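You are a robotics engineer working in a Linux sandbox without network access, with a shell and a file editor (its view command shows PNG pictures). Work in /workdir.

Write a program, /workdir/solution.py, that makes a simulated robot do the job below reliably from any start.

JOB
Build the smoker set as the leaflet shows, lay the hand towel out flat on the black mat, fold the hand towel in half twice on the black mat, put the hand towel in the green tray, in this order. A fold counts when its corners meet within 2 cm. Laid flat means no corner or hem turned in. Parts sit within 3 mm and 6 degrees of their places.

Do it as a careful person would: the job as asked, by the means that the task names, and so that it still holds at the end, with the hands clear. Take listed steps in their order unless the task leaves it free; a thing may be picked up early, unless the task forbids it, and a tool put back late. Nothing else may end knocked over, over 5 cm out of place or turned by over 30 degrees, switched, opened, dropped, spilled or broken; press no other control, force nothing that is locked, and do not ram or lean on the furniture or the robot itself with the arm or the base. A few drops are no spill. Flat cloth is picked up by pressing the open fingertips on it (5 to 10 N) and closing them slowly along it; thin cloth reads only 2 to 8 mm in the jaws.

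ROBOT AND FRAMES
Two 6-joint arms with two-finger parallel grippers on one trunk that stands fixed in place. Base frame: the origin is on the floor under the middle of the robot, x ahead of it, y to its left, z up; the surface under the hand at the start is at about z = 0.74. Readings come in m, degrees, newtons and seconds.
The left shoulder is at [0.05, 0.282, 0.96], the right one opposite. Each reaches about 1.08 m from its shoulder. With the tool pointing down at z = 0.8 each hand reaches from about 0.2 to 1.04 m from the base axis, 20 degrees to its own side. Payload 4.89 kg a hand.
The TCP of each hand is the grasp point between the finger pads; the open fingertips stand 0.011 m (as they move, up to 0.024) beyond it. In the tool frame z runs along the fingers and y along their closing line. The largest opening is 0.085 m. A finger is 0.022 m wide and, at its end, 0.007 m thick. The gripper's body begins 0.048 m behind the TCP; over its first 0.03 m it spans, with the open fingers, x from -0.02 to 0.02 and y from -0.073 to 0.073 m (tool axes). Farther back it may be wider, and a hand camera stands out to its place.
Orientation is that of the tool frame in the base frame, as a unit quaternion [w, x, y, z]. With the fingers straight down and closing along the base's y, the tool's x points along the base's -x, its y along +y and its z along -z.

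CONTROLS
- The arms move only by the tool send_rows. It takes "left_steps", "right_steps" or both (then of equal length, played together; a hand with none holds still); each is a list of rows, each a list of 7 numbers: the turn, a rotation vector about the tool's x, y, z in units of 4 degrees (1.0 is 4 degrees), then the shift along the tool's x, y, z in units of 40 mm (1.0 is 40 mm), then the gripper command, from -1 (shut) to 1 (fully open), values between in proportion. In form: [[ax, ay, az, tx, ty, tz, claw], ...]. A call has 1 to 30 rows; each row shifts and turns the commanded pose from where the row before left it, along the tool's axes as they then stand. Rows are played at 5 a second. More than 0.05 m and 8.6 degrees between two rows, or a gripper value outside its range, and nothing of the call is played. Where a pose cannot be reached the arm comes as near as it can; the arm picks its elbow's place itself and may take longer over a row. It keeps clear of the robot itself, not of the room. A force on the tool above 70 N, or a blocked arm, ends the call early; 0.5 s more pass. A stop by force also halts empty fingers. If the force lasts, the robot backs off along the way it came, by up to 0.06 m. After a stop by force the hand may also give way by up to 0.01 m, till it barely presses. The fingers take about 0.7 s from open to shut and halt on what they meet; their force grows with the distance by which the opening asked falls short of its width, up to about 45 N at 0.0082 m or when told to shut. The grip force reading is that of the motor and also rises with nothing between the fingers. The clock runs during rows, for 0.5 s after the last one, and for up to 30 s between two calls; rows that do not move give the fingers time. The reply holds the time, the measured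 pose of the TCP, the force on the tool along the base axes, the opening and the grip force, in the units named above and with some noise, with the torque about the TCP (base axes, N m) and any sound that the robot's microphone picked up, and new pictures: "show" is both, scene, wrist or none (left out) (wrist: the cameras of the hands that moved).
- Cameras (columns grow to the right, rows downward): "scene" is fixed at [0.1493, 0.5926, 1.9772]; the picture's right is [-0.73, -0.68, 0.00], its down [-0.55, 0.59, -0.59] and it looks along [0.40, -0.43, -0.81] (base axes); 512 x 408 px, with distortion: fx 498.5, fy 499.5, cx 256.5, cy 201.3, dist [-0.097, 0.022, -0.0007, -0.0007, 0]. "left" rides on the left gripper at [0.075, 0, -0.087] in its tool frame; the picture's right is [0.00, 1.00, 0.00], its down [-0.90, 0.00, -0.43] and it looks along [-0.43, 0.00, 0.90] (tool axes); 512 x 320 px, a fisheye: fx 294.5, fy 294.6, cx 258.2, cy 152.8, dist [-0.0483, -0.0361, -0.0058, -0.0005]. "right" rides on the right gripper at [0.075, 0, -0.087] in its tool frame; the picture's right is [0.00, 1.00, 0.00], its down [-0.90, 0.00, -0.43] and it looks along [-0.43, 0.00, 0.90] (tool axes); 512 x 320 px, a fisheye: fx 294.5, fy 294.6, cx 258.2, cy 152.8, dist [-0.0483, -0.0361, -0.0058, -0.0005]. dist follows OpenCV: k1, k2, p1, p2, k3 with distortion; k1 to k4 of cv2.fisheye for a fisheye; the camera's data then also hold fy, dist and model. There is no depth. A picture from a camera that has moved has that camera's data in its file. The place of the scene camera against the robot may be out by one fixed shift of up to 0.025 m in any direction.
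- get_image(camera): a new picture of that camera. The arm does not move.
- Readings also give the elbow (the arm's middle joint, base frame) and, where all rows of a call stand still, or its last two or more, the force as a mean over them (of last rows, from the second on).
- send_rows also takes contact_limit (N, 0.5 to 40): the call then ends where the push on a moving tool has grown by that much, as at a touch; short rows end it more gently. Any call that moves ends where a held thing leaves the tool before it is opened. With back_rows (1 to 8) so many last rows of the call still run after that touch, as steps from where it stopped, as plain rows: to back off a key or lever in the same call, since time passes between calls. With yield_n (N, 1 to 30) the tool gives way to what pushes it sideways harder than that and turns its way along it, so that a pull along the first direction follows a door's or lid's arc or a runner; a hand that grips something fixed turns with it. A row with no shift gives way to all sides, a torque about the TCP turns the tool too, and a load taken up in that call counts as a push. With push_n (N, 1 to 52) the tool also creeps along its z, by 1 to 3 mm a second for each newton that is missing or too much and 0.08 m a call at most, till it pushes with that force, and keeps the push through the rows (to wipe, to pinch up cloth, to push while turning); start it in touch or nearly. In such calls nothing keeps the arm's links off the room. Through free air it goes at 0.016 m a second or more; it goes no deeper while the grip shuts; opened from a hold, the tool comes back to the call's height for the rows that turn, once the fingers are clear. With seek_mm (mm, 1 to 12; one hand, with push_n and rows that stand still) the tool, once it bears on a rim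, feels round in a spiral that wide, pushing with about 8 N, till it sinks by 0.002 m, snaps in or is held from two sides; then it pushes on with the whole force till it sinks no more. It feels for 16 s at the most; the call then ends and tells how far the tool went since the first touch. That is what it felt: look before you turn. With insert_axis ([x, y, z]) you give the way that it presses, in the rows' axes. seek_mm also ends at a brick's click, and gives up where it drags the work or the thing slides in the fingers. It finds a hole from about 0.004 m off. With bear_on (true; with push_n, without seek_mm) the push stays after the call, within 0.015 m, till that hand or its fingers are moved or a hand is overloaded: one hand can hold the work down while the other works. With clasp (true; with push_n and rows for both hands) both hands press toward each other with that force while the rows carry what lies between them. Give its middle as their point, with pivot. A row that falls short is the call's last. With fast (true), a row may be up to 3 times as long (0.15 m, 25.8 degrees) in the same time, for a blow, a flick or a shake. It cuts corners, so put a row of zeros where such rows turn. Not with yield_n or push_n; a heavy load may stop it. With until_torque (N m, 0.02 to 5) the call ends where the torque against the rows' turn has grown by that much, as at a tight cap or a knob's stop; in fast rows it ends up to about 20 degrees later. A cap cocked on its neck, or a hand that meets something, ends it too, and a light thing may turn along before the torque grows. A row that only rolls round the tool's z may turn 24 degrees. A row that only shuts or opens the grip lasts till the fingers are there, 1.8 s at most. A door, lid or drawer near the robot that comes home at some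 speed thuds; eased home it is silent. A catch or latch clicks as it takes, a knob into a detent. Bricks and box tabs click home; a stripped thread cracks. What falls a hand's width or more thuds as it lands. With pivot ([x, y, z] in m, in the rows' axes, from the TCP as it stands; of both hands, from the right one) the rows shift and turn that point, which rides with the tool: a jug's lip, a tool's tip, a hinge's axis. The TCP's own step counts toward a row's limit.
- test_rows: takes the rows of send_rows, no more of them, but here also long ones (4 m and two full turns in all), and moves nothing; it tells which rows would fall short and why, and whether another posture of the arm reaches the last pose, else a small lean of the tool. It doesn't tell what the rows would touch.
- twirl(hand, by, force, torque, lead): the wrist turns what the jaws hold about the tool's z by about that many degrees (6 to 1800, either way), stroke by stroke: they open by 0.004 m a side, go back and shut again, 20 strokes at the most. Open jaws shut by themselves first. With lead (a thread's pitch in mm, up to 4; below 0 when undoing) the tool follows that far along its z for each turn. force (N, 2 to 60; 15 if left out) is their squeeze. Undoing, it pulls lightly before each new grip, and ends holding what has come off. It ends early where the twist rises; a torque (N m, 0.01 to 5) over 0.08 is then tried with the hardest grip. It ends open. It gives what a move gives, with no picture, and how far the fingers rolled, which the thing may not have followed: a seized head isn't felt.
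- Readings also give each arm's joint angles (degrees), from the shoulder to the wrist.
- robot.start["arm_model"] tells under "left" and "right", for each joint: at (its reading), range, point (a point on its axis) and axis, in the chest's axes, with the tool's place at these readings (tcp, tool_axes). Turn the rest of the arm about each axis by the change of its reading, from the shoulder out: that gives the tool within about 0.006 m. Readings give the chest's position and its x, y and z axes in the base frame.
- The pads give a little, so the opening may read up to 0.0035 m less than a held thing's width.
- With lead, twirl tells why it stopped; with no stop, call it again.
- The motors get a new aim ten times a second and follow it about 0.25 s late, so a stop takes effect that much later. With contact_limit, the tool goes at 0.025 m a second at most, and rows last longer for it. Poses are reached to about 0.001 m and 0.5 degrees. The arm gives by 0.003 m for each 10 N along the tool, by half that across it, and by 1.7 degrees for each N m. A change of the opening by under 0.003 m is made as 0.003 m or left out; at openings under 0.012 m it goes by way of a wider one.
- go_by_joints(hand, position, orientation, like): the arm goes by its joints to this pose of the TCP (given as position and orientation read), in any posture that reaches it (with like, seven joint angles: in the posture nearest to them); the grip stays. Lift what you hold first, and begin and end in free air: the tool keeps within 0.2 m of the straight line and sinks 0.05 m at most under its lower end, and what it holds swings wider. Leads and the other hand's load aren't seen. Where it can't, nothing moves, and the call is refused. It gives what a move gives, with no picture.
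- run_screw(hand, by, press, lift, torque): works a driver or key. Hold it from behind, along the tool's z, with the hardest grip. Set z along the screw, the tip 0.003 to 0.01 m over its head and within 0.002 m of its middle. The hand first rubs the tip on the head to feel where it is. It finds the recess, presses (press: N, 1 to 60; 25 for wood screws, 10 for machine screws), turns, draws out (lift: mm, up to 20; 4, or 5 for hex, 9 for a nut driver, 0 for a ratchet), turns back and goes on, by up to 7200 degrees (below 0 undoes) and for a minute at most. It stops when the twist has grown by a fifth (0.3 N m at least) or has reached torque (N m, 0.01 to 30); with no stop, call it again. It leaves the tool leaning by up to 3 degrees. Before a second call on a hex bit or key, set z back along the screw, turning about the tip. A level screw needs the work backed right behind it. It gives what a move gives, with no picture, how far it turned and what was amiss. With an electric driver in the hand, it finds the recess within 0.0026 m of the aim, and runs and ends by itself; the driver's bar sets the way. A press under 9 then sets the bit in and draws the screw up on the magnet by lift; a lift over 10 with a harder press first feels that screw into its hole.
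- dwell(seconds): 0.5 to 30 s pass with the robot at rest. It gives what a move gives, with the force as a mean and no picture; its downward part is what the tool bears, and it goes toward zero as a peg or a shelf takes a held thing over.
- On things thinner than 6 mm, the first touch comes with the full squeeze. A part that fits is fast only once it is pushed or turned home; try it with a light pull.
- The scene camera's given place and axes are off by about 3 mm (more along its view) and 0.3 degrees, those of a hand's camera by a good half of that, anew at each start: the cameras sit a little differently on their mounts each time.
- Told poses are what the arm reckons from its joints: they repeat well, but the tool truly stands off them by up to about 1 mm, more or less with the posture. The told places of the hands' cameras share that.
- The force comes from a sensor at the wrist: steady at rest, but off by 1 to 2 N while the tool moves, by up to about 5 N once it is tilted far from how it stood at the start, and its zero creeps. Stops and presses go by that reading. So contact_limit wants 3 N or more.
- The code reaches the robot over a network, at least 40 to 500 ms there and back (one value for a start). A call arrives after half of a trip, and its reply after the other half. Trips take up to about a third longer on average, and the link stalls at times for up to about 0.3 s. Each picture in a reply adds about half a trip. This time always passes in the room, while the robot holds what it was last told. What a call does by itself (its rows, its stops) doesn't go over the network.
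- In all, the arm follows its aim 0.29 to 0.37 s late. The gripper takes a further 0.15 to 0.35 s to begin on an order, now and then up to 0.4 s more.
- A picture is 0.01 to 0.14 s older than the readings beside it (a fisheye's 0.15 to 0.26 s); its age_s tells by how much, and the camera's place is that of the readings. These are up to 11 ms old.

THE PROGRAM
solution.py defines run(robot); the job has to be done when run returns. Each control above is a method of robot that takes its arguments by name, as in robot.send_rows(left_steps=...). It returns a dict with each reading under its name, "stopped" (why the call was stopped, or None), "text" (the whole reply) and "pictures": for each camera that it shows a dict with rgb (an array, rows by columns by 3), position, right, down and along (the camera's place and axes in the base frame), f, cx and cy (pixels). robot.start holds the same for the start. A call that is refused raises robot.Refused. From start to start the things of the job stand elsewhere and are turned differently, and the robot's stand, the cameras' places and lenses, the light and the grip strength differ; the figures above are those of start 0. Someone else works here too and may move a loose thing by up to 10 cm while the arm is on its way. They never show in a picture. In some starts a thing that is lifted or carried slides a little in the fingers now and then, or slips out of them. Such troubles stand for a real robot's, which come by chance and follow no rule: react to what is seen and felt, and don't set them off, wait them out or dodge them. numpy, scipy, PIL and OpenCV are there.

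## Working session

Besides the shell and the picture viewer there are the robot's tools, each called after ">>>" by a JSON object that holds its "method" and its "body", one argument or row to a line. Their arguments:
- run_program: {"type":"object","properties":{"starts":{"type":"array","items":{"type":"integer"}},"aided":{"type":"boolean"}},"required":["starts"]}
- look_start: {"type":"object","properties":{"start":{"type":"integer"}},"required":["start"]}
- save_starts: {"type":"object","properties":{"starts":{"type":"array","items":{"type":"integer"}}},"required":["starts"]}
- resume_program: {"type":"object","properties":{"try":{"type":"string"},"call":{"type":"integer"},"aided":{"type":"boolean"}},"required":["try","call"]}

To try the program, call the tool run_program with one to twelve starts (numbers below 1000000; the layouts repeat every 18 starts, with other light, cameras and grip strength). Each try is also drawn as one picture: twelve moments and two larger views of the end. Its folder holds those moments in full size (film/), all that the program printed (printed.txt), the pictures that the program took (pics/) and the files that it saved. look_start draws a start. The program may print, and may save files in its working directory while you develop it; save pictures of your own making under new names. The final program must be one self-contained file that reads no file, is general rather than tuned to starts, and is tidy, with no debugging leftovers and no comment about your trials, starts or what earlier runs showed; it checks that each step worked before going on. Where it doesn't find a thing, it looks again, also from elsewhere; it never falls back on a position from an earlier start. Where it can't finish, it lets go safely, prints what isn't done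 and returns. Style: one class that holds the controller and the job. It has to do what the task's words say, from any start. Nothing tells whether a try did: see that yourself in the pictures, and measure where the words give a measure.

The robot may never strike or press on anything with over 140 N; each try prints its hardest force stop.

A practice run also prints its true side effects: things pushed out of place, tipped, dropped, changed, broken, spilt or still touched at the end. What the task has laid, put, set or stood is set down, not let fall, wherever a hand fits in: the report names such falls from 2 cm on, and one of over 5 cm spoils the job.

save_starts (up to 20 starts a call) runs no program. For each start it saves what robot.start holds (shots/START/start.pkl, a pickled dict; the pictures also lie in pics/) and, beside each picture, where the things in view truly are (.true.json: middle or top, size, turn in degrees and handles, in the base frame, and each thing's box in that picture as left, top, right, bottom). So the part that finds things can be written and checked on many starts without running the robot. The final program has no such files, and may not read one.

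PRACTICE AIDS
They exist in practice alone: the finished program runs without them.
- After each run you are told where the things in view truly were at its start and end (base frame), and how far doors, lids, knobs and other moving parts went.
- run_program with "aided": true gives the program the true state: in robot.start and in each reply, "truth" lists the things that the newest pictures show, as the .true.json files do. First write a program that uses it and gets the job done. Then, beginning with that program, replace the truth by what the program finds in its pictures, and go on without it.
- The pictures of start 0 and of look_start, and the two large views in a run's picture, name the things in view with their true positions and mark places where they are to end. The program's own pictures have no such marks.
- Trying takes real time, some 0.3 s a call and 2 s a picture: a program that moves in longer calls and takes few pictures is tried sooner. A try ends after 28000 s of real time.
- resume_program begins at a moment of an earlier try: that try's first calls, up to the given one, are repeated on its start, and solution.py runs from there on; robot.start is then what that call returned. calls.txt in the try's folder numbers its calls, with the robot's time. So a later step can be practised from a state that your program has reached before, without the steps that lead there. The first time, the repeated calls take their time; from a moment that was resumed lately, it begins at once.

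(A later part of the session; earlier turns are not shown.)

>>> {"method": "run_program", "body": {
  "starts": [156,157,158,160,162,163,166,167,169,170,171,173]
}}

```text
start 156: the program ran to its end; ended at 1095 s after 385 calls; force stops 0; side effects: none; picture: runs/020_start156/film.png
truly, at the start (base frame, m): slate serving board middle [0.884, -0.352, 0.747], turned -159.0 degrees; copper coaster middle [0.628, -0.497, 0.748], turned -176.0 degrees; small whisky glass middle [0.69, -0.285, 0.78], turned -88.0 degrees; grey chilling stone middle [0.664, -0.197, 0.752], turned -123.0 degrees; oak smoker top middle [0.552, -0.388, 0.759], turned 113.0 degrees; steel chip basket middle [0.576, -0.203, 0.751], turned 143.0 degrees; walnut smoker lid middle [0.565, -0.289, 0.757], turned -20.0 degrees; red oak chip tin middle [0.504, -0.503, 0.763], turned 85.0 degrees; blue almond dish middle [0.753, -0.5, 0.754], turned -118.0 degrees; hand towel middle [0.592, 0.36, 0.757], its own corners [[0.569, 0.405, 0.743], [0.505, 0.326, 0.746], [0.531, 0.271, 0.76], [0.604, 0.407, 0.764]], 36% lying open; black mat top [0.655, 0.045, 0.742], turned -90.0 degrees; tray top [0.841, 0.362, 0.744], turned -107.0 degrees
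truly, at the end (base frame, m): slate serving board middle [0.884, -0.352, 0.747], turned -159.0 degrees; copper coaster middle [0.883, -0.352, 0.756], turned -165.0 degrees; small whisky glass middle [0.883, -0.351, 0.792], turned -97.0 degrees; oak smoker top middle [0.883, -0.352, 0.843], turned 113.0 degrees; walnut smoker lid middle [0.884, -0.351, 0.879], turned -20.0 degrees; red oak chip tin middle [0.807, -0.381, 0.771], turned -157.0 degrees; blue almond dish middle [0.958, -0.323, 0.762], turned 113.0 degrees; hand towel middle [0.838, 0.357, 0.76], its own corners [[0.795, 0.433, 0.747], [0.798, 0.438, 0.758], [0.788, 0.438, 0.762], [0.796, 0.43, 0.778]], 24% lying open; black mat top [0.655, 0.045, 0.742], turned -90.0 degrees; tray top [0.841, 0.362, 0.744], turned -107.0 degrees
truly, parts that move: pink gift box inner wall turns from 90 (shut) to 0 (open) degrees: -0 at the start, -0 to -0 on the way, -0 at the end; pink gift box wall top turns from 90 (shut) to 0 (open) degrees: -0 at the start, -0 to -0 on the way, -0 at the end; pink gift box front wall turns from 90 (shut) to 0 (open) degrees: -0 at the start, -0 to -0 on the way, -0 at the end; pink gift box right front ear turns from 90 (shut) to 0 (open) degrees: -0 at the start, -0 to -0 on the way, -0 at the end; pink gift box left front ear turns from 90 (shut) to 0 (open) degrees: -0 at the start, -0 to -0 on the way, -0 at the end
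Done: the smoker set is built and the folded hand towel lies in the green tray.

start 157: the program ran to its end; ended at 1132 s after 366 calls; force stops 0; side effects: none; picture: runs/020_start157/film.png
truly, at the start (base frame, m): slate serving board middle [0.815, -0.29, 0.747], turned -90.0 degrees; copper coaster middle [0.673, -0.226, 0.748], turned -164.0 degrees; small whisky glass middle [0.815, -0.493, 0.78], turned 119.0 degrees; grey chilling stone middle [0.716, -0.311, 0.752], turned -93.0 degrees; oak smoker top middle [0.691, -0.537, 0.759], turned -68.0 degrees; steel chip basket middle [0.649, -0.149, 0.751], turned 52.0 degrees; walnut smoker lid middle [0.588, -0.268, 0.757], turned -115.0 degrees; red oak chip tin middle [0.57, -0.359, 0.763], turned -144.0 degrees; blue almond dish middle [0.683, -0.418, 0.754], turned -74.0 degrees; hand towel middle [0.624, 0.362, 0.758], its own corners [[0.601, 0.412, 0.743], [0.537, 0.327, 0.746], [0.565, 0.273, 0.761], [0.639, 0.408, 0.762]], 35% lying open; black mat top [0.705, 0.045, 0.742], turned -90.0 degrees; tray top [0.87, 0.373, 0.744], turned -99.0 degrees; green tray middle [0.87, 0.373, 0.75], turned -99.0 degrees
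truly, at the end (base frame, m): slate serving board middle [0.815, -0.29, 0.747], turned -90.0 degrees; copper coaster middle [0.815, -0.291, 0.756], turned -145.0 degrees; small whisky glass middle [0.816, -0.291, 0.792], turned 139.0 degrees; oak smoker top middle [0.815, -0.291, 0.843], turned -49.0 degrees; walnut smoker lid middle [0.816, -0.291, 0.879], turned -145.0 degrees; red oak chip tin middle [0.815, -0.372, 0.771], turned -93.0 degrees; blue almond dish middle [0.816, -0.209, 0.762], turned -144.0 degrees; hand towel middle [0.874, 0.37, 0.761], its own corners [[0.818, 0.446, 0.752], [0.816, 0.444, 0.758], [0.815, 0.432, 0.766], [0.829, 0.448, 0.747]], 24% lying open; black mat top [0.705, 0.045, 0.742], turned -90.0 degrees; tray top [0.87, 0.373, 0.744], turned -99.0 degrees
truly, parts that move: pink gift box inner wall turns from 90 (shut) to 0 (open) degrees: -0 at the start, -0 to -0 on the way, -0 at the end; pink gift box wall top turns from 90 (shut) to 0 (open) degrees: -0 at the start, -0 to -0 on the way, -0 at the end; pink gift box left front ear turns from 90 (shut) to 0 (open) degrees: -0 at the start, -0 to -0 on the way, -0 at the end; pink gift box front wall turns from 90 (shut) to 0 (open) degrees: -0 at the start, -0 to -0 on the way, -0 at the end; pink gift box right front ear turns from 90 (shut) to 0 (open) degrees: -0 at the start, -0 to -0 on the way, -0 at the end
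Done: the smoker set is built and the folded hand towel lies in the green tray.

start 158: the program ran to its end; ended at 846 s after 298 calls; force stops 0; side effects: none; picture: runs/020_start158/film.png
truly, at the start (base frame, m): slate serving board middle [0.881, -0.382, 0.747], turned -90.0 degrees; copper coaster middle [0.778, -0.332, 0.748], turned 63.0 degrees; small whisky glass middle [0.7, -0.552, 0.78], turned 53.0 degrees; grey chilling stone middle [0.799, -0.247, 0.753], turned -73.0 degrees; oak smoker top middle [0.736, -0.437, 0.759], turned 116.0 degrees; steel chip basket middle [0.977, -0.433, 0.751], turned 72.0 degrees; walnut smoker lid middle [0.803, -0.567, 0.757], turned -22.0 degrees; red oak chip tin middle [0.638, -0.363, 0.763], turned -102.0 degrees; blue almond dish middle [0.679, -0.277, 0.754], turned -69.0 degrees; hand towel middle [0.72, 0.244, 0.758], its own corners [[0.715, 0.298, 0.743], [0.631, 0.235, 0.745], [0.635, 0.164, 0.753], [0.747, 0.276, 0.783]], 37% lying open; black mat top [0.805, -0.055, 0.742], turned -90.0 degrees; tray top [0.976, 0.281, 0.744], turned -83.0 degrees
truly, at the end (base frame, m): slate serving board middle [0.881, -0.382, 0.747], turned -90.0 degrees; copper coaster middle [0.882, -0.381, 0.756], turned 52.0 degrees; small whisky glass middle [0.881, -0.381, 0.792], turned 65.0 degrees; oak smoker top middle [0.88, -0.381, 0.843], turned 116.0 degrees; walnut smoker lid middle [0.881, -0.381, 0.879], turned -4.0 degrees; red oak chip tin middle [0.88, -0.462, 0.771], turned -91.0 degrees; blue almond dish middle [0.882, -0.301, 0.762], turned -159.0 degrees; hand towel middle [0.979, 0.28, 0.76], its own corners [[0.914, 0.33, 0.753], [0.912, 0.335, 0.747], [0.909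, 0.337, 0.765], [0.907, 0.345, 0.755]], 25% lying open; black mat top [0.805, -0.055, 0.742], turned -90.0 degrees; tray top [0.976, 0.281, 0.744], turned -83.0 degrees
truly, parts that move: pink gift box inner wall turns from 90 (shut) to 0 (open) degrees: -0 at the start, -0 to -0 on the way, -0 at the end; pink gift box wall top turns from 90 (shut) to 0 (open) degrees: -0 at the start, -0 to -0 on the way, -0 at the end; pink gift box right front ear turns from 90 (shut) to 0 (open) degrees: -0 at the start, -0 to -0 on the way, -0 at the end; pink gift box front wall turns from 90 (shut) to 0 (open) degrees: -0 at the start, -0 to -0 on the way, -0 at the end; pink gift box left front ear turns from 90 (shut) to 0 (open) degrees: -0 at the start, -0 to -0 on the way, -0 at the end
Done: the smoker set is built and the folded hand towel lies in the green tray.

start 160: the program ran to its end; ended at 1245 s after 418 calls; force stops 0; side effects: none; picture: runs/020_start160/film.png
truly, at the start (base frame, m): slate serving board middle [0.77, 0.005, 0.747], turned 57.0 degrees; copper coaster middle [0.533, 0.16, 0.748], turned -117.0 degrees; small whisky glass middle [0.58, 0.053, 0.78], turned -103.0 degrees; grey chilling stone middle [0.444, 0.217, 0.752], turned 55.0 degrees; oak smoker top middle [0.471, 0.025, 0.759], turned -79.0 degrees; steel chip basket middle [0.589, 0.239, 0.751], turned -37.0 degrees; walnut smoker lid middle [0.425, 0.141, 0.757], turned -121.0 degrees; red oak chip tin middle [0.526, -0.136, 0.763], turned -174.0 degrees; blue almond dish middle [0.602, -0.045, 0.754], turned 64.0 degrees; hand towel middle [0.523, 0.826, 0.757], its own corners [[0.487, 0.865, 0.743], [0.453, 0.765, 0.745], [0.491, 0.723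, 0.763], [0.521, 0.874, 0.767]], 35% lying open; black mat top [0.605, 0.445, 0.742], turned -90.0 degrees; tray top [0.787, 0.773, 0.744], turned -105.0 degrees
truly, at the end (base frame, m): slate serving board middle [0.77, 0.005, 0.747], turned 57.0 degrees; copper coaster middle [0.77, 0.006, 0.756], turned -160.0 degrees; small whisky glass middle [0.77, 0.006, 0.792], turned -116.0 degrees; oak smoker top middle [0.77, 0.006, 0.843], turned -92.0 degrees; walnut smoker lid middle [0.769, 0.006, 0.879], turned -141.0 degrees; red oak chip tin middle [0.726, -0.063, 0.771], turned -130.0 degrees; hand towel middle [0.786, 0.768, 0.759], its own corners [[0.749, 0.856, 0.762], [0.751, 0.855, 0.752], [0.75, 0.848, 0.747], [0.743, 0.847, 0.768]], 26% lying open; black mat top [0.605, 0.445, 0.742], turned -90.0 degrees; tray top [0.787, 0.773, 0.744], turned -105.0 degrees; pink gift box right front ear middle [0.487, -0.431, 0.741], turned to -0.0 degrees (shut 90.0, open 0.0); pink gift box front wall middle [0.59, -0.43, 0.741], turned to -0.0 degrees (shut 90.0, open 0.0); pink gift box wall top middle [0.59, -0.4, 0.741], turned to -0.0 degrees (shut 90.0, open 0.0); pink gift box inner wall middle [0.59, -0.371, 0.741], turned to -0.0 degrees (shut 90.0, open 0.0); pink gift box right side middle [0.487, -0.538, 0.741], turned to -0.0 degrees (shut 90.0, open 0.0); pink gift box middle [0.59, -0.538, 0.741], turned 180.0 degrees; pink gift box left front ear middle [0.693, -0.431, 0.741], turned to -0.0 degrees (shut 90.0, open 0.0)
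truly, parts that move: pink gift box inner wall turns from 90 (shut) to 0 (open) degrees: -0 at the start, -0 to -0 on the way, -0 at the end; pink gift box wall top turns from 90 (shut) to 0 (open) degrees: -0 at the start, -0 to -0 on the way, -0 at the end; pink gift box right front ear turns from 90 (shut) to 0 (open) degrees: -0 at the start, -0 to -0 on the way, -0 at the end; pink gift box front wall turns from 90 (shut) to 0 (open) degrees: -0 at the start, -0 to -0 on the way, -0 at the end; pink gift box left front ear turns from 90 (shut) to 0 (open) degrees: -0 at the start, -0 to -0 on the way, -0 at the end; pink gift box right side turns from 90 (shut) to 0 (open) degrees: -0 at the start, -0 to -0 on the way, -0 at the end
Done: the smoker set is built and the folded hand towel lies in the green tray.

start 162: the program ran to its end; ended at 1051 s after 353 calls; force stops 0; side effects: none; picture: runs/020_start162/film.png
truly, at the start (base frame, m): slate serving board middle [0.844, -0.32, 0.747], turned -100.0 degrees; copper coaster middle [0.674, -0.216, 0.748], turned 95.0 degrees; small whisky glass middle [0.725, -0.334, 0.78], turned -87.0 degrees; grey chilling stone middle [0.605, -0.462, 0.752], turned -10.0 degrees; oak smoker top middle [0.637, -0.341, 0.759], turned -89.0 degrees; steel chip basket middle [0.73, -0.151, 0.751], turned -5.0 degrees; walnut smoker lid middle [0.593, -0.198, 0.757], turned 5.0 degrees; red oak chip tin middle [0.673, -0.575, 0.763], turned 80.0 degrees; blue almond dish middle [0.702, -0.472, 0.754], turned -74.0 degrees; hand towel middle [0.672, 0.35, 0.757], its own corners [[0.653, 0.395, 0.743], [0.581, 0.327, 0.745], [0.612, 0.242, 0.75], [0.725, 0.366, 0.769]], 41% lying open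; black mat top [0.755, 0.045, 0.742], turned -90.0 degrees; tray top [0.905, 0.388, 0.744], turned -88.0 degrees
truly, at the end (base frame, m): slate serving board middle [0.844, -0.32, 0.747], turned -100.0 degrees; copper coaster middle [0.844, -0.319, 0.756], turned 85.0 degrees; small whisky glass middle [0.845, -0.319, 0.792], turned -86.0 degrees; oak smoker top middle [0.844, -0.319, 0.843], turned -78.0 degrees; walnut smoker lid middle [0.844, -0.32, 0.879], turned -4.0 degrees; red oak chip tin middle [0.832, -0.399, 0.771], turned -100.0 degrees; blue almond dish middle [0.859, -0.239, 0.762], turned -144.0 degrees; hand towel middle [0.912, 0.386, 0.759], its own corners [[0.845, 0.455, 0.758], [0.847, 0.442, 0.766], [0.852, 0.45, 0.747], [0.843, 0.454, 0.751]], 25% lying open; black mat top [0.755, 0.045, 0.742], turned -90.0 degrees; tray top [0.905, 0.388, 0.744], turned -88.0 degrees
truly, parts that move: pink gift box inner wall turns from 90 (shut) to 0 (open) degrees: -0 at the start, -0 to -0 on the way, -0 at the end; pink gift box wall top turns from 90 (shut) to 0 (open) degrees: -0 at the start, -0 to -0 on the way, -0 at the end; pink gift box right front ear turns from 90 (shut) to 0 (open) degrees: -0 at the start, -0 to -0 on the way, -0 at the end; pink gift box front wall turns from 90 (shut) to 0 (open) degrees: -0 at the start, -0 to -0 on the way, -0 at the end
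Done: the smoker set is built and the folded hand towel lies in the green tray.

start 163: the program ran to its end; ended at 974 s after 387 calls; force stops 0; side effects: none; picture: runs/020_start163/film.png
truly, at the start (base frame, m): slate serving board middle [0.715, -0.29, 0.747], turned -90.0 degrees; copper coaster middle [0.554, -0.232, 0.748], turned -7.0 degrees; small whisky glass middle [0.595, -0.525, 0.78], turned 121.0 degrees; grey chilling stone middle [0.455, -0.248, 0.752], turned -104.0 degrees; oak smoker top middle [0.506, -0.389, 0.759], turned 176.0 degrees; steel chip basket middle [0.62, -0.174, 0.751], turned 91.0 degrees; walnut smoker lid middle [0.468, -0.184, 0.757], turned -123.0 degrees; red oak chip tin middle [0.624, -0.397, 0.763], turned 145.0 degrees; blue almond dish middle [0.467, -0.538, 0.754], turned -152.0 degrees; hand towel middle [0.52, 0.378, 0.757], its own corners [[0.501, 0.424, 0.743], [0.434, 0.347, 0.746], [0.456, 0.289, 0.754], [0.533, 0.421, 0.775]], 35% lying open; black mat top [0.605, 0.045, 0.742], turned -90.0 degrees; tray top [0.798, 0.36, 0.744], turned -81.0 degrees; leaflet middle [0.874, -0.03, 0.873], turned -90.0 degrees; green tray middle [0.798, 0.36, 0.75], turned -81.0 degrees
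truly, at the end (base frame, m): slate serving board middle [0.715, -0.29, 0.747], turned -90.0 degrees; copper coaster middle [0.714, -0.29, 0.756], turned -17.0 degrees; small whisky glass middle [0.714, -0.289, 0.792], turned 152.0 degrees; oak smoker top middle [0.714, -0.29, 0.843], turned -174.0 degrees; walnut smoker lid middle [0.715, -0.29, 0.879], turned -132.0 degrees; red oak chip tin middle [0.716, -0.371, 0.771], turned -88.0 degrees; hand towel middle [0.802, 0.362, 0.759], its own corners [[0.728, 0.412, 0.747], [0.725, 0.416, 0.756], [0.724, 0.417, 0.764], [0.727, 0.408, 0.768]], 25% lying open; black mat top [0.605, 0.045, 0.742], turned -90.0 degrees; tray top [0.798, 0.36, 0.744], turned -81.0 degrees; green tray middle [0.798, 0.36, 0.75], turned -81.0 degrees
truly, parts that move: pink gift box inner wall turns from 90 (shut) to 0 (open) degrees: -0 at the start, -0 to -0 on the way, -0 at the end; pink gift box wall top turns from 90 (shut) to 0 (open) degrees: -0 at the start, -0 to -0 on the way, -0 at the end; pink gift box front wall turns from 90 (shut) to 0 (open) degrees: -0 at the start, -0 to -0 on the way, -0 at the end; pink gift box right front ear turns from 90 (shut) to 0 (open) degrees: -0 at the start, -0 to -0 on the way, -0 at the end; pink gift box left front ear turns from 90 (shut) to 0 (open) degrees: -0 at the start, -0 to -0 on the way, -0 at the end
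Done: the smoker set is built and the folded hand towel lies in the green tray.

start 166: the program ran to its end; ended at 2091 s after 737 calls; force stops 0; side effects: none; picture: runs/020_start166/film.png
truly, at the start (base frame, m): slate serving board middle [0.785, -0.069, 0.749], turned -90.0 degrees; copper coaster middle [0.617, -0.142, 0.748], turned 33.0 degrees; small whisky glass middle [0.593, -0.475, 0.78], turned -13.0 degrees; grey chilling stone middle [0.691, -0.111, 0.752], turned 100.0 degrees; oak smoker top middle [0.589, -0.272, 0.759], turned 49.0 degrees; steel chip basket middle [0.538, -0.082, 0.751], turned -166.0 degrees; walnut smoker lid middle [0.81, -0.243, 0.757], turned -149.0 degrees; red oak chip tin middle [0.695, -0.406, 0.763], turned -150.0 degrees; blue almond dish middle [0.896, -0.296, 0.754], turned 30.0 degrees; hand towel middle [0.614, 0.477, 0.757], its own corners [[0.578, 0.515, 0.743], [0.543, 0.418, 0.746], [0.585, 0.372, 0.759], [0.614, 0.525, 0.771]], 36% lying open; black mat top [0.705, 0.145, 0.742], turned -90.0 degrees; tray top [0.864, 0.478, 0.744], turned -81.0 degrees; green tray middle [0.864, 0.478, 0.75], turned -81.0 degrees
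truly, at the end (base frame, m): slate serving board middle [0.786, -0.159, 0.747], turned -90.0 degrees; copper coaster middle [0.787, -0.16, 0.756], turned 33.0 degrees; small whisky glass middle [0.787, -0.159, 0.792], turned 18.0 degrees; oak smoker top middle [0.787, -0.16, 0.843], turned 60.0 degrees; walnut smoker lid middle [0.786, -0.16, 0.879], turned -149.0 degrees; red oak chip tin middle [0.788, -0.241, 0.771], turned -89.0 degrees; blue almond dish middle [0.785, -0.078, 0.762], turned -49.0 degrees; hand towel middle [0.865, 0.472, 0.76], its own corners [[0.791, 0.528, 0.752], [0.783, 0.521, 0.752], [0.79, 0.511, 0.766], [0.797, 0.53, 0.747]], 25% lying open; black mat top [0.705, 0.145, 0.742], turned -90.0 degrees; tray top [0.864, 0.478, 0.744], turned -81.0 degrees; pink gift box inner wall middle [0.69, -0.671, 0.741], turned to -0.0 degrees (shut 90.0, open 0.0); pink gift box right front ear middle [0.587, -0.731, 0.741], turned to -0.0 degrees (shut 90.0, open 0.0)
truly, parts that move: pink gift box inner wall turns from 90 (shut) to 0 (open) degrees: -0 at the start, -0 to -0 on the way, -0 at the end; pink gift box wall top turns from 90 (shut) to 0 (open) degrees: -0 at the start, -0 to -0 on the way, -0 at the end; pink gift box front wall turns from 90 (shut) to 0 (open) degrees: -0 at the start, -0 to -0 on the way, -0 at the end; pink gift box left front ear turns from 90 (shut) to 0 (open) degrees: -0 at the start, -0 to -0 on the way, -0 at the end; pink gift box right front ear turns from 90 (shut) to 0 (open) degrees: -0 at the start, -0 to -0 on the way, -0 at the end
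Done: the smoker set is built and the folded hand towel lies in the green tray.

start 167: the program ran to its end; ended at 846 s after 324 calls; force stops 0; side effects: none; picture: runs/020_start167/film.png
truly, at the start (base frame, m): slate serving board middle [0.878, -0.271, 0.747], turned 176.0 degrees; copper coaster middle [0.653, -0.49, 0.748], turned -102.0 degrees; small whisky glass middle [0.667, -0.308, 0.78], turned -58.0 degrees; grey chilling stone middle [0.668, -0.154, 0.752], turned 57.0 degrees; oak smoker top middle [0.524, -0.256, 0.759], turned -106.0 degrees; steel chip basket middle [0.521, -0.162, 0.751], turned -16.0 degrees; walnut smoker lid middle [0.696, -0.221, 0.757], turned -175.0 degrees; red oak chip tin middle [0.562, -0.353, 0.763], turned 97.0 degrees; blue almond dish middle [0.535, -0.502, 0.754], turned -54.0 degrees; hand towel middle [0.575, 0.369, 0.759], its own corners [[0.541, 0.411, 0.743], [0.504, 0.304, 0.745], [0.534, 0.269, 0.767], [0.71, 0.448, 0.743]], 41% lying open; black mat top [0.655, 0.095, 0.742], turned -90.0 degrees; tray top [0.857, 0.421, 0.744], turned -79.0 degrees; green tray middle [0.857, 0.421, 0.75], turned -79.0 degrees; leaflet middle [0.921, 0.023, 0.873], turned -90.0 degrees
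truly, at the end (base frame, m): slate serving board middle [0.878, -0.271, 0.747], turned 176.0 degrees; copper coaster middle [0.878, -0.272, 0.756], turned -36.0 degrees; small whisky glass middle [0.879, -0.272, 0.792], turned -22.0 degrees; oak smoker top middle [0.878, -0.272, 0.843], turned -110.0 degrees; walnut smoker lid middle [0.878, -0.272, 0.879], turned -179.0 degrees; red oak chip tin middle [0.96, -0.278, 0.771], turned -7.0 degrees; blue almond dish middle [0.796, -0.266, 0.762], turned -18.0 degrees; hand towel middle [0.861, 0.42, 0.761], its own corners [[0.787, 0.474, 0.753], [0.783, 0.472, 0.759], [0.787, 0.46, 0.768], [0.792, 0.477, 0.747]], 25% lying open; black mat top [0.655, 0.095, 0.742], turned -90.0 degrees; tray top [0.857, 0.421, 0.744], turned -79.0 degrees; pink gift box inner wall middle [0.64, -0.721, 0.741], turned to -0.0 degrees (shut 90.0, open 0.0)
truly, parts that move: pink gift box inner wall turns from 90 (shut) to 0 (open) degrees: -0 at the start, -0 to -0 on the way, -0 at the end; pink gift box wall top turns from 90 (shut) to 0 (open) degrees: -0 at the start, -0 to -0 on the way, -0 at the end; pink gift box front wall turns from 90 (shut) to 0 (open) degrees: -0 at the start, -0 to -0 on the way, -0 at the end; pink gift box left front ear turns from 90 (shut) to 0 (open) degrees: -0 at the start, -0 to -0 on the way, -0 at the end; pink gift box right front ear turns from 90 (shut) to 0 (open) degrees: -0 at the start, -0 to -0 on the way, -0 at the end
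Done: the smoker set is built and the folded hand towel lies in the green tray.

start 169: the program ran to its end; ended at 721 s after 271 calls; force stops 0; side effects: none; picture: runs/020_start169/film.png
truly, at the start (base frame, m): slate serving board middle [0.712, -0.285, 0.747], turned -90.0 degrees; copper coaster middle [0.479, -0.243, 0.748], turned 157.0 degrees; small whisky glass middle [0.579, -0.366, 0.78], turned 156.0 degrees; grey chilling stone middle [0.434, -0.368, 0.752], turned 95.0 degrees; oak smoker top middle [0.567, -0.494, 0.759], turned 24.0 degrees; steel chip basket middle [0.624, -0.189, 0.751], turned 3.0 degrees; walnut smoker lid middle [0.527, -0.165, 0.757], turned 2.0 degrees; red oak chip tin middle [0.501, -0.321, 0.763], turned 0.0 degrees; blue almond dish middle [0.814, -0.392, 0.754], turned -18.0 degrees; hand towel middle [0.516, 0.329, 0.76], its own corners [[0.492, 0.374, 0.743], [0.446, 0.267, 0.746], [0.474, 0.233, 0.772], [0.505, 0.372, 0.772]], 30% lying open; black mat top [0.605, 0.045, 0.742], turned -90.0 degrees; tray top [0.752, 0.368, 0.744], turned -90.0 degrees; leaflet middle [0.874, -0.03, 0.873], turned -90.0 degrees; green tray middle [0.752, 0.368, 0.75], turned -90.0 degrees
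truly, at the end (base frame, m): slate serving board middle [0.712, -0.285, 0.747], turned -90.0 degrees; copper coaster middle [0.71, -0.285, 0.756], turned 97.0 degrees; small whisky glass middle [0.711, -0.285, 0.792], turned 166.0 degrees; oak smoker top middle [0.712, -0.285, 0.843], turned 45.0 degrees; walnut smoker lid middle [0.711, -0.284, 0.879], turned -9.0 degrees; red oak chip tin middle [0.71, -0.366, 0.771], turned -90.0 degrees; blue almond dish middle [0.712, -0.203, 0.762], turned -88.0 degrees; hand towel middle [0.764, 0.372, 0.76], its own corners [[0.695, 0.44, 0.753], [0.695, 0.433, 0.748], [0.698, 0.424, 0.766], [0.696, 0.433, 0.762]], 24% lying open; black mat top [0.605, 0.045, 0.742], turned -90.0 degrees; tray top [0.752, 0.368, 0.744], turned -90.0 degrees; green tray middle [0.752, 0.368, 0.75], turned -90.0 degrees
truly, parts that move: pink gift box inner wall turns from 90 (shut) to 0 (open) degrees: -0 at the start, -0 to -0 on the way, -0 at the end; pink gift box wall top turns from 90 (shut) to 0 (open) degrees: -0 at the start, -0 to -0 on the way, -0 at the end; pink gift box front wall turns from 90 (shut) to 0 (open) degrees: -0 at the start, -0 to -0 on the way, -0 at the end; pink gift box right front ear turns from 90 (shut) to 0 (open) degrees: -0 at the start, -0 to -0 on the way, -0 at the end
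Done: the smoker set is built and the folded hand towel lies in the green tray.

start 170: the program ran to its end; ended at 762 s after 288 calls; force stops 0; side effects: none; picture: runs/020_start170/film.png
truly, at the start (base frame, m): slate serving board middle [0.704, -0.176, 0.749], turned 96.0 degrees; copper coaster middle [0.573, -0.208, 0.748], turned 89.0 degrees; small whisky glass middle [0.478, -0.148, 0.78], turned 54.0 degrees; grey chilling stone middle [0.637, -0.403, 0.752], turned 1.0 degrees; oak smoker top middle [0.474, -0.269, 0.759], turned -80.0 degrees; steel chip basket middle [0.598, -0.322, 0.751], turned 105.0 degrees; walnut smoker lid middle [0.74, -0.378, 0.757], turned -24.0 degrees; red oak chip tin middle [0.561, -0.407, 0.763], turned -37.0 degrees; blue almond dish middle [0.446, -0.413, 0.754], turned 43.0 degrees; hand towel middle [0.529, 0.44, 0.758], its own corners [[0.492, 0.495, 0.743], [0.465, 0.381, 0.746], [0.482, 0.342, 0.749], [0.544, 0.464, 0.762]], 38% lying open; black mat top [0.605, 0.095, 0.742], turned -90.0 degrees; tray top [0.786, 0.426, 0.744], turned -89.0 degrees; green tray middle [0.786, 0.426, 0.75], turned -89.0 degrees; leaflet middle [0.874, 0.02, 0.873], turned -90.0 degrees
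truly, at the end (base frame, m): slate serving board middle [0.708, -0.21, 0.747], turned 96.0 degrees; copper coaster middle [0.708, -0.21, 0.756], turned 85.0 degrees; small whisky glass middle [0.709, -0.21, 0.792], turned 40.0 degrees; oak smoker top middle [0.708, -0.21, 0.843], turned -73.0 degrees; walnut smoker lid middle [0.707, -0.211, 0.879], turned 32.0 degrees; red oak chip tin middle [0.717, -0.289, 0.771], turned -84.0 degrees; blue almond dish middle [0.7, -0.128, 0.762], turned -12.0 degrees; hand towel middle [0.795, 0.423, 0.761], its own corners [[0.728, 0.49, 0.753], [0.728, 0.489, 0.759], [0.729, 0.481, 0.769], [0.742, 0.493, 0.747]], 24% lying open; black mat top [0.605, 0.095, 0.742], turned -90.0 degrees; tray top [0.786, 0.426, 0.744], turned -89.0 degrees; green tray middle [0.786, 0.426, 0.75], turned -89.0 degrees; pink gift box inner wall middle [0.59, -0.721, 0.741], turned to -0.0 degrees (shut 90.0, open 0.0)
truly, parts that move: pink gift box inner wall turns from 90 (shut) to 0 (open) degrees: -0 at the start, -0 to -0 on the way, -0 at the end; pink gift box wall top turns from 90 (shut) to 0 (open) degrees: -0 at the start, -0 to -0 on the way, -0 at the end; pink gift box front wall turns from 90 (shut) to 0 (open) degrees: -0 at the start, -0 to -0 on the way, -0 at the end; pink gift box left front ear turns from 90 (shut) to 0 (open) degrees: -0 at the start, -0 to -0 on the way, -0 at the end; pink gift box right front ear turns from 90 (shut) to 0 (open) degrees: -0 at the start, -0 to -0 on the way, -0 at the end
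Done: the smoker set is built and the folded hand towel lies in the green tray.

start 171: the program ran to its end; ended at 756 s after 310 calls; force stops 0; side effects: none; picture: runs/020_start171/film.png
truly, at the start (base frame, m): slate serving board middle [0.815, -0.29, 0.747], turned -90.0 degrees; copper coaster middle [0.708, -0.284, 0.748], turned -101.0 degrees; small whisky glass middle [0.7, -0.373, 0.78], turned -81.0 degrees; grey chilling stone middle [0.612, -0.19, 0.752], turned -55.0 degrees; oak smoker top middle [0.595, -0.332, 0.759], turned -104.0 degrees; steel chip basket middle [0.696, -0.216, 0.751], turned -91.0 degrees; walnut smoker lid middle [0.615, -0.249, 0.757], turned -177.0 degrees; red oak chip tin middle [0.643, -0.475, 0.763], turned 125.0 degrees; blue almond dish middle [0.744, -0.532, 0.754], turned 78.0 degrees; hand towel middle [0.625, 0.39, 0.758], its own corners [[0.586, 0.431, 0.743], [0.553, 0.33, 0.746], [0.598, 0.286, 0.763], [0.625, 0.436, 0.767]], 36% lying open; black mat top [0.705, 0.045, 0.742], turned -90.0 degrees; tray top [0.906, 0.345, 0.744], turned -109.0 degrees; green tray middle [0.906, 0.345, 0.75], turned -109.0 degrees; leaflet middle [0.974, -0.03, 0.873], turned -90.0 degrees
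truly, at the end (base frame, m): slate serving board middle [0.815, -0.29, 0.747], turned -90.0 degrees; copper coaster middle [0.816, -0.289, 0.756], turned -41.0 degrees; small whisky glass middle [0.815, -0.288, 0.792], turned -72.0 degrees; oak smoker top middle [0.815, -0.289, 0.843], turned -98.0 degrees; walnut smoker lid middle [0.815, -0.288, 0.879], turned -177.0 degrees; red oak chip tin middle [0.815, -0.37, 0.771], turned -91.0 degrees; blue almond dish middle [0.816, -0.208, 0.762], turned 8.0 degrees; hand towel middle [0.91, 0.343, 0.762], its own corners [[0.865, 0.418, 0.747], [0.867, 0.418, 0.767], [0.867, 0.429, 0.764], [0.868, 0.419, 0.752]], 23% lying open; black mat top [0.705, 0.045, 0.742], turned -90.0 degrees; tray top [0.906, 0.345, 0.744], turned -109.0 degrees
truly, parts that move: pink gift box inner wall turns from 90 (shut) to 0 (open) degrees: -0 at the start, -0 to -0 on the way, -0 at the end; pink gift box wall top turns from 90 (shut) to 0 (open) degrees: -0 at the start, -0 to -0 on the way, -0 at the end; pink gift box right front ear turns from 90 (shut) to 0 (open) degrees: -0 at the start, -0 to -0 on the way, -0 at the end; pink gift box front wall turns from 90 (shut) to 0 (open) degrees: -0 at the start, -0 to -0 on the way, -0 at the end; pink gift box left front ear turns from 90 (shut) to 0 (open) degrees: -0 at the start, -0 to -0 on the way, -0 at the end
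Done: the smoker set is built and the folded hand towel lies in the green tray.

start 173: the program ran to its end; ended at 819 s after 283 calls; force stops 0; side effects: none; picture: runs/020_start173/film.png
truly, at the start (base frame, m): slate serving board middle [0.798, -0.357, 0.747], turned -91.0 degrees; copper coaster middle [0.694, -0.453, 0.748], turned -166.0 degrees; small whisky glass middle [0.65, -0.225, 0.78], turned 82.0 degrees; grey chilling stone middle [0.524, -0.204, 0.752], turned -21.0 degrees; oak smoker top middle [0.687, -0.355, 0.759], turned 78.0 degrees; steel chip basket middle [0.732, -0.2, 0.751], turned -128.0 degrees; walnut smoker lid middle [0.594, -0.31, 0.757], turned 152.0 degrees; red oak chip tin middle [0.608, -0.509, 0.763], turned -56.0 degrees; blue almond dish middle [0.703, -0.596, 0.754], turned 30.0 degrees; hand towel middle [0.622, 0.328, 0.757], its own corners [[0.589, 0.371, 0.743], [0.549, 0.275, 0.745], [0.602, 0.21, 0.76], [0.622, 0.375, 0.769]], 38% lying open; black mat top [0.705, -0.005, 0.742], turned -90.0 degrees; tray top [0.908, 0.307, 0.744], turned -84.0 degrees
truly, at the end (base frame, m): slate serving board middle [0.798, -0.357, 0.747], turned -91.0 degrees; copper coaster middle [0.799, -0.356, 0.756], turned -137.0 degrees; small whisky glass middle [0.798, -0.356, 0.792], turned 71.0 degrees; oak smoker top middle [0.799, -0.357, 0.843], turned 87.0 degrees; walnut smoker lid middle [0.798, -0.356, 0.879], turned 151.0 degrees; red oak chip tin middle [0.796, -0.437, 0.771], turned -94.0 degrees; blue almond dish middle [0.799, -0.277, 0.762], turned -21.0 degrees; hand towel middle [0.911, 0.305, 0.76], its own corners [[0.845, 0.364, 0.747], [0.844, 0.365, 0.756], [0.843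, 0.372, 0.76], [0.848, 0.36, 0.778]], 24% lying open; black mat top [0.705, -0.005, 0.742], turned -90.0 degrees; tray top [0.907, 0.307, 0.744], turned -84.0 degrees
truly, parts that move: pink gift box inner wall turns from 90 (shut) to 0 (open) degrees: -0 at the start, -0 to -0 on the way, -0 at the end; pink gift box wall top turns from 90 (shut) to 0 (open) degrees: -0 at the start, -0 to -0 on the way, -0 at the end; pink gift box front wall turns from 90 (shut) to 0 (open) degrees: -0 at the start, -0 to -0 on the way, -0 at the end; pink gift box right front ear turns from 90 (shut) to 0 (open) degrees: -0 at the start, -0 to -0 on the way, -0 at the end; pink gift box left front ear turns from 90 (shut) to 0 (open) degrees: -0 at the start, -0 to -0 on the way, -0 at the end
Done: the smoker set is built and the folded hand towel lies in the green tray.
```

```bash
cd /workdir && cat > /tmp/m20.py <<'E'
import numpy as np, itertools
D={156:((.884,-.352,-159),[(.883,-.352),(.883,-.351),(.883,-.352),(.884,-.351)],(.807,-.381,-157),(.958,-.323),[[0.795,0.433,0.747],[0.798,0.438,0.758],[0.788,0.438,0.762],[0.796,0.43,0.778]]),
157:((.815,-.29,-90),[(.815,-.291),(.816,-.291),(.815,-.291),(.816,-.291)],(.815,-.372,-93),(.816,-.209),[[0.818,0.446,0.752],[0.816,0.444,0.758],[0.815,0.432,0.766],[0.829,0.448,0.747]]),
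158:((.881,-.382,-90),[(.882,-.381),(.881,-.381),(.88,-.381),(.881,-.381)],(.88,-.462,-91),(.882,-.301),[[0.914,0.33,0.753],[0.912,0.335,0.747],[0.909,0.337,0.765],[0.907,0.345,0.755]]),
160:((.77,.005,57),[(.77,.006),(.77,.006),(.77,.006),(.769,.006)],(.726,-.063,-130),None,[[0.749,0.856,0.762],[0.751,0.855,0.752],[0.75,0.848,0.747],[0.743,0.847,0.768]]),
162:((.844,-.32,-100),[(.844,-.319),(.845,-.319),(.844,-.319),(.844,-.32)],(.832,-.399,-100),(.859,-.239),[[0.845,0.455,0.758],[0.847,0.442,0.766],[0.852,0.45,0.747],[0.843,0.454,0.751]]),
163:((.715,-.29,-90),[(.714,-.29),(.714,-.289),(.714,-.29),(.715,-.29)],(.716,-.371,-88),None,[[0.728,0.412,0.747],[0.725,0.416,0.756],[0.724,0.417,0.764],[0.727,0.408,0.768]]),
166:((.786,-.159,-90),[(.787,-.16),(.787,-.159),(.787,-.16),(.786,-.16)],(.788,-.241,-89),(.785,-.078),[[0.791,0.528,0.752],[0.783,0.521,0.752],[0.79,0.511,0.766],[0.797,0.53,0.747]]),
167:((.878,-.271,176),[(.878,-.272),(.879,-.272),(.878,-.272),(.878,-.272)],(.96,-.278,-7),(.796,-.266),[[0.787,0.474,0.753],[0.783,0.472,0.759],[0.787,0.46,0.768],[0.792,0.477,0.747]]),
169:((.712,-.285,-90),[(.71,-.285),(.711,-.285),(.712,-.285),(.711,-.284)],(.71,-.366,-90),(.712,-.203),[[0.695,0.44,0.753],[0.695,0.433,0.748],[0.698,0.424,0.766],[0.696,0.433,0.762]]),
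170:((.708,-.21,96),[(.708,-.21),(.709,-.21),(.708,-.21),(.707,-.211)],(.717,-.289,-84),(.7,-.128),[[0.728,0.49,0.753],[0.728,0.489,0.759],[0.729,0.481,0.769],[0.742,0.493,0.747]]),
171:((.815,-.29,-90),[(.816,-.289),(.815,-.288),(.815,-.289),(.815,-.288)],(.815,-.37,-91),(.816,-.208),[[0.865,0.418,0.747],[0.867,0.418,0.767],[0.867,0.429,0.764],[0.868,0.419,0.752]]),
173:((.798,-.357,-91),[(.799,-.356),(.798,-.356),(.799,-.357),(.798,-.356)],(.796,-.437,-94),(.799,-.277),[[0.845,0.364,0.747],[0.844,0.365,0.756],[0.843,0.372,0.76],[0.848,0.36,0.778]])}
for s,(b,t,tin,dish,c) in D.items():
    y=(b[2]+180)%180-180; h=np.array([np.cos(np.radians(y)),np.sin(np.radians(y))])*.0811; B=np.array(b[:2]); c=np.array(c)
    print(s,'tower',[round(np.linalg.norm(p-B)*1e3,1) for p in np.array(t)],'tin %.1f %d'%(np.linalg.norm(tin[:2]-B-h)*1e3,(tin[2]-y+180)%360-180),'dish',dish and round(np.linalg.norm(dish-B+h)*1e3,1),'corners xy %.1f 3d %.1f'%tuple(max(np.linalg.norm(p[:k]-q[:k]) for p,q in itertools.combinations(c,2))*1e3 for k in(2,3)))
E
python3 /tmp/m20.py; ls runs/020_start160 runs/020_start160/film | head -30; ls runs/020_start160/pics | head -8; head -5 runs/020_start160/calls.txt | cut -c1-250; grep -il "thud\|slip\|left the tool" runs/020_start*/calls.txt
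```

```text
156 tower [np.float64(1.0), np.float64(1.4), np.float64(1.0), np.float64(1.0)] tin 1.3 2 dish 1.7 corners xy 11.3 3d 31.2
157 tower [np.float64(1.0), np.float64(1.4), np.float64(1.0), np.float64(1.4)] tin 0.9 -3 dish 1.0 corners xy 21.3 3d 28.5
158 tower [np.float64(1.4), np.float64(1.0), np.float64(1.4), np.float64(1.0)] tin 1.5 -1 dish 1.0 corners xy 16.6 3d 18.4
160 tower [np.float64(1.0), np.float64(1.0), np.float64(1.0), np.float64(1.4)] tin 0.2 -7 dish None corners xy 11.3 3d 22.2
162 tower [np.float64(1.0), np.float64(1.4), np.float64(1.0), np.float64(0.0)] tin 2.3 0 dish 1.5 corners xy 13.2 3d 21.2
163 tower [np.float64(1.0), np.float64(1.4), np.float64(1.0), np.float64(0.0)] tin 1.0 2 dish None corners xy 9.5 3d 21.4
166 tower [np.float64(1.4), np.float64(1.0), np.float64(1.4), np.float64(1.0)] tin 2.2 1 dish 1.0 corners xy 20.2 3d 27.8
167 tower [np.float64(1.0), np.float64(1.4), np.float64(1.0), np.float64(1.0)] tin 1.7 -3 dish 1.3 corners xy 17.7 3d 27.5
169 tower [np.float64(2.0), np.float64(1.0), np.float64(0.0), np.float64(1.4)] tin 2.0 0 dish 0.9 corners xy 16.3 3d 20.8
170 tower [np.float64(0.0), np.float64(1.0), np.float64(0.0), np.float64(1.4)] tin 1.7 0 dish 1.4 corners xy 17.7 3d 28.2
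171 tower [np.float64(1.4), np.float64(2.0), np.float64(1.0), np.float64(2.0)] tin 1.1 -1 dish 1.3 corners xy 11.2 3d 20.3
173 tower [np.float64(1.4), np.float64(1.0), np.float64(1.0), np.float64(1.0)] tin 1.2 -3 dish 1.2 corners xy 13.0 3d 31.4
runs/020_start160:
calls.txt
film
film.png
pics
printed.txt
solution.py

runs/020_start160/film:
00_0s.png
01_52s.png
02_92s.png
03_135s.png
04_205s.png
05_296s.png
06_416s.png
07_578s.png
08_798s.png
09_934s.png
10_1100s.png
11_1245s.png
000_left.json
000_left.png
000_right.json
000_right.png
000_scene.json
000_scene.png
002_left.json
002_left.png
1 2.7 s send_rows
2 2.9 s get_image
3 3.1 s get_image
4 6.0 s send_rows
5 6.2 s get_image
```

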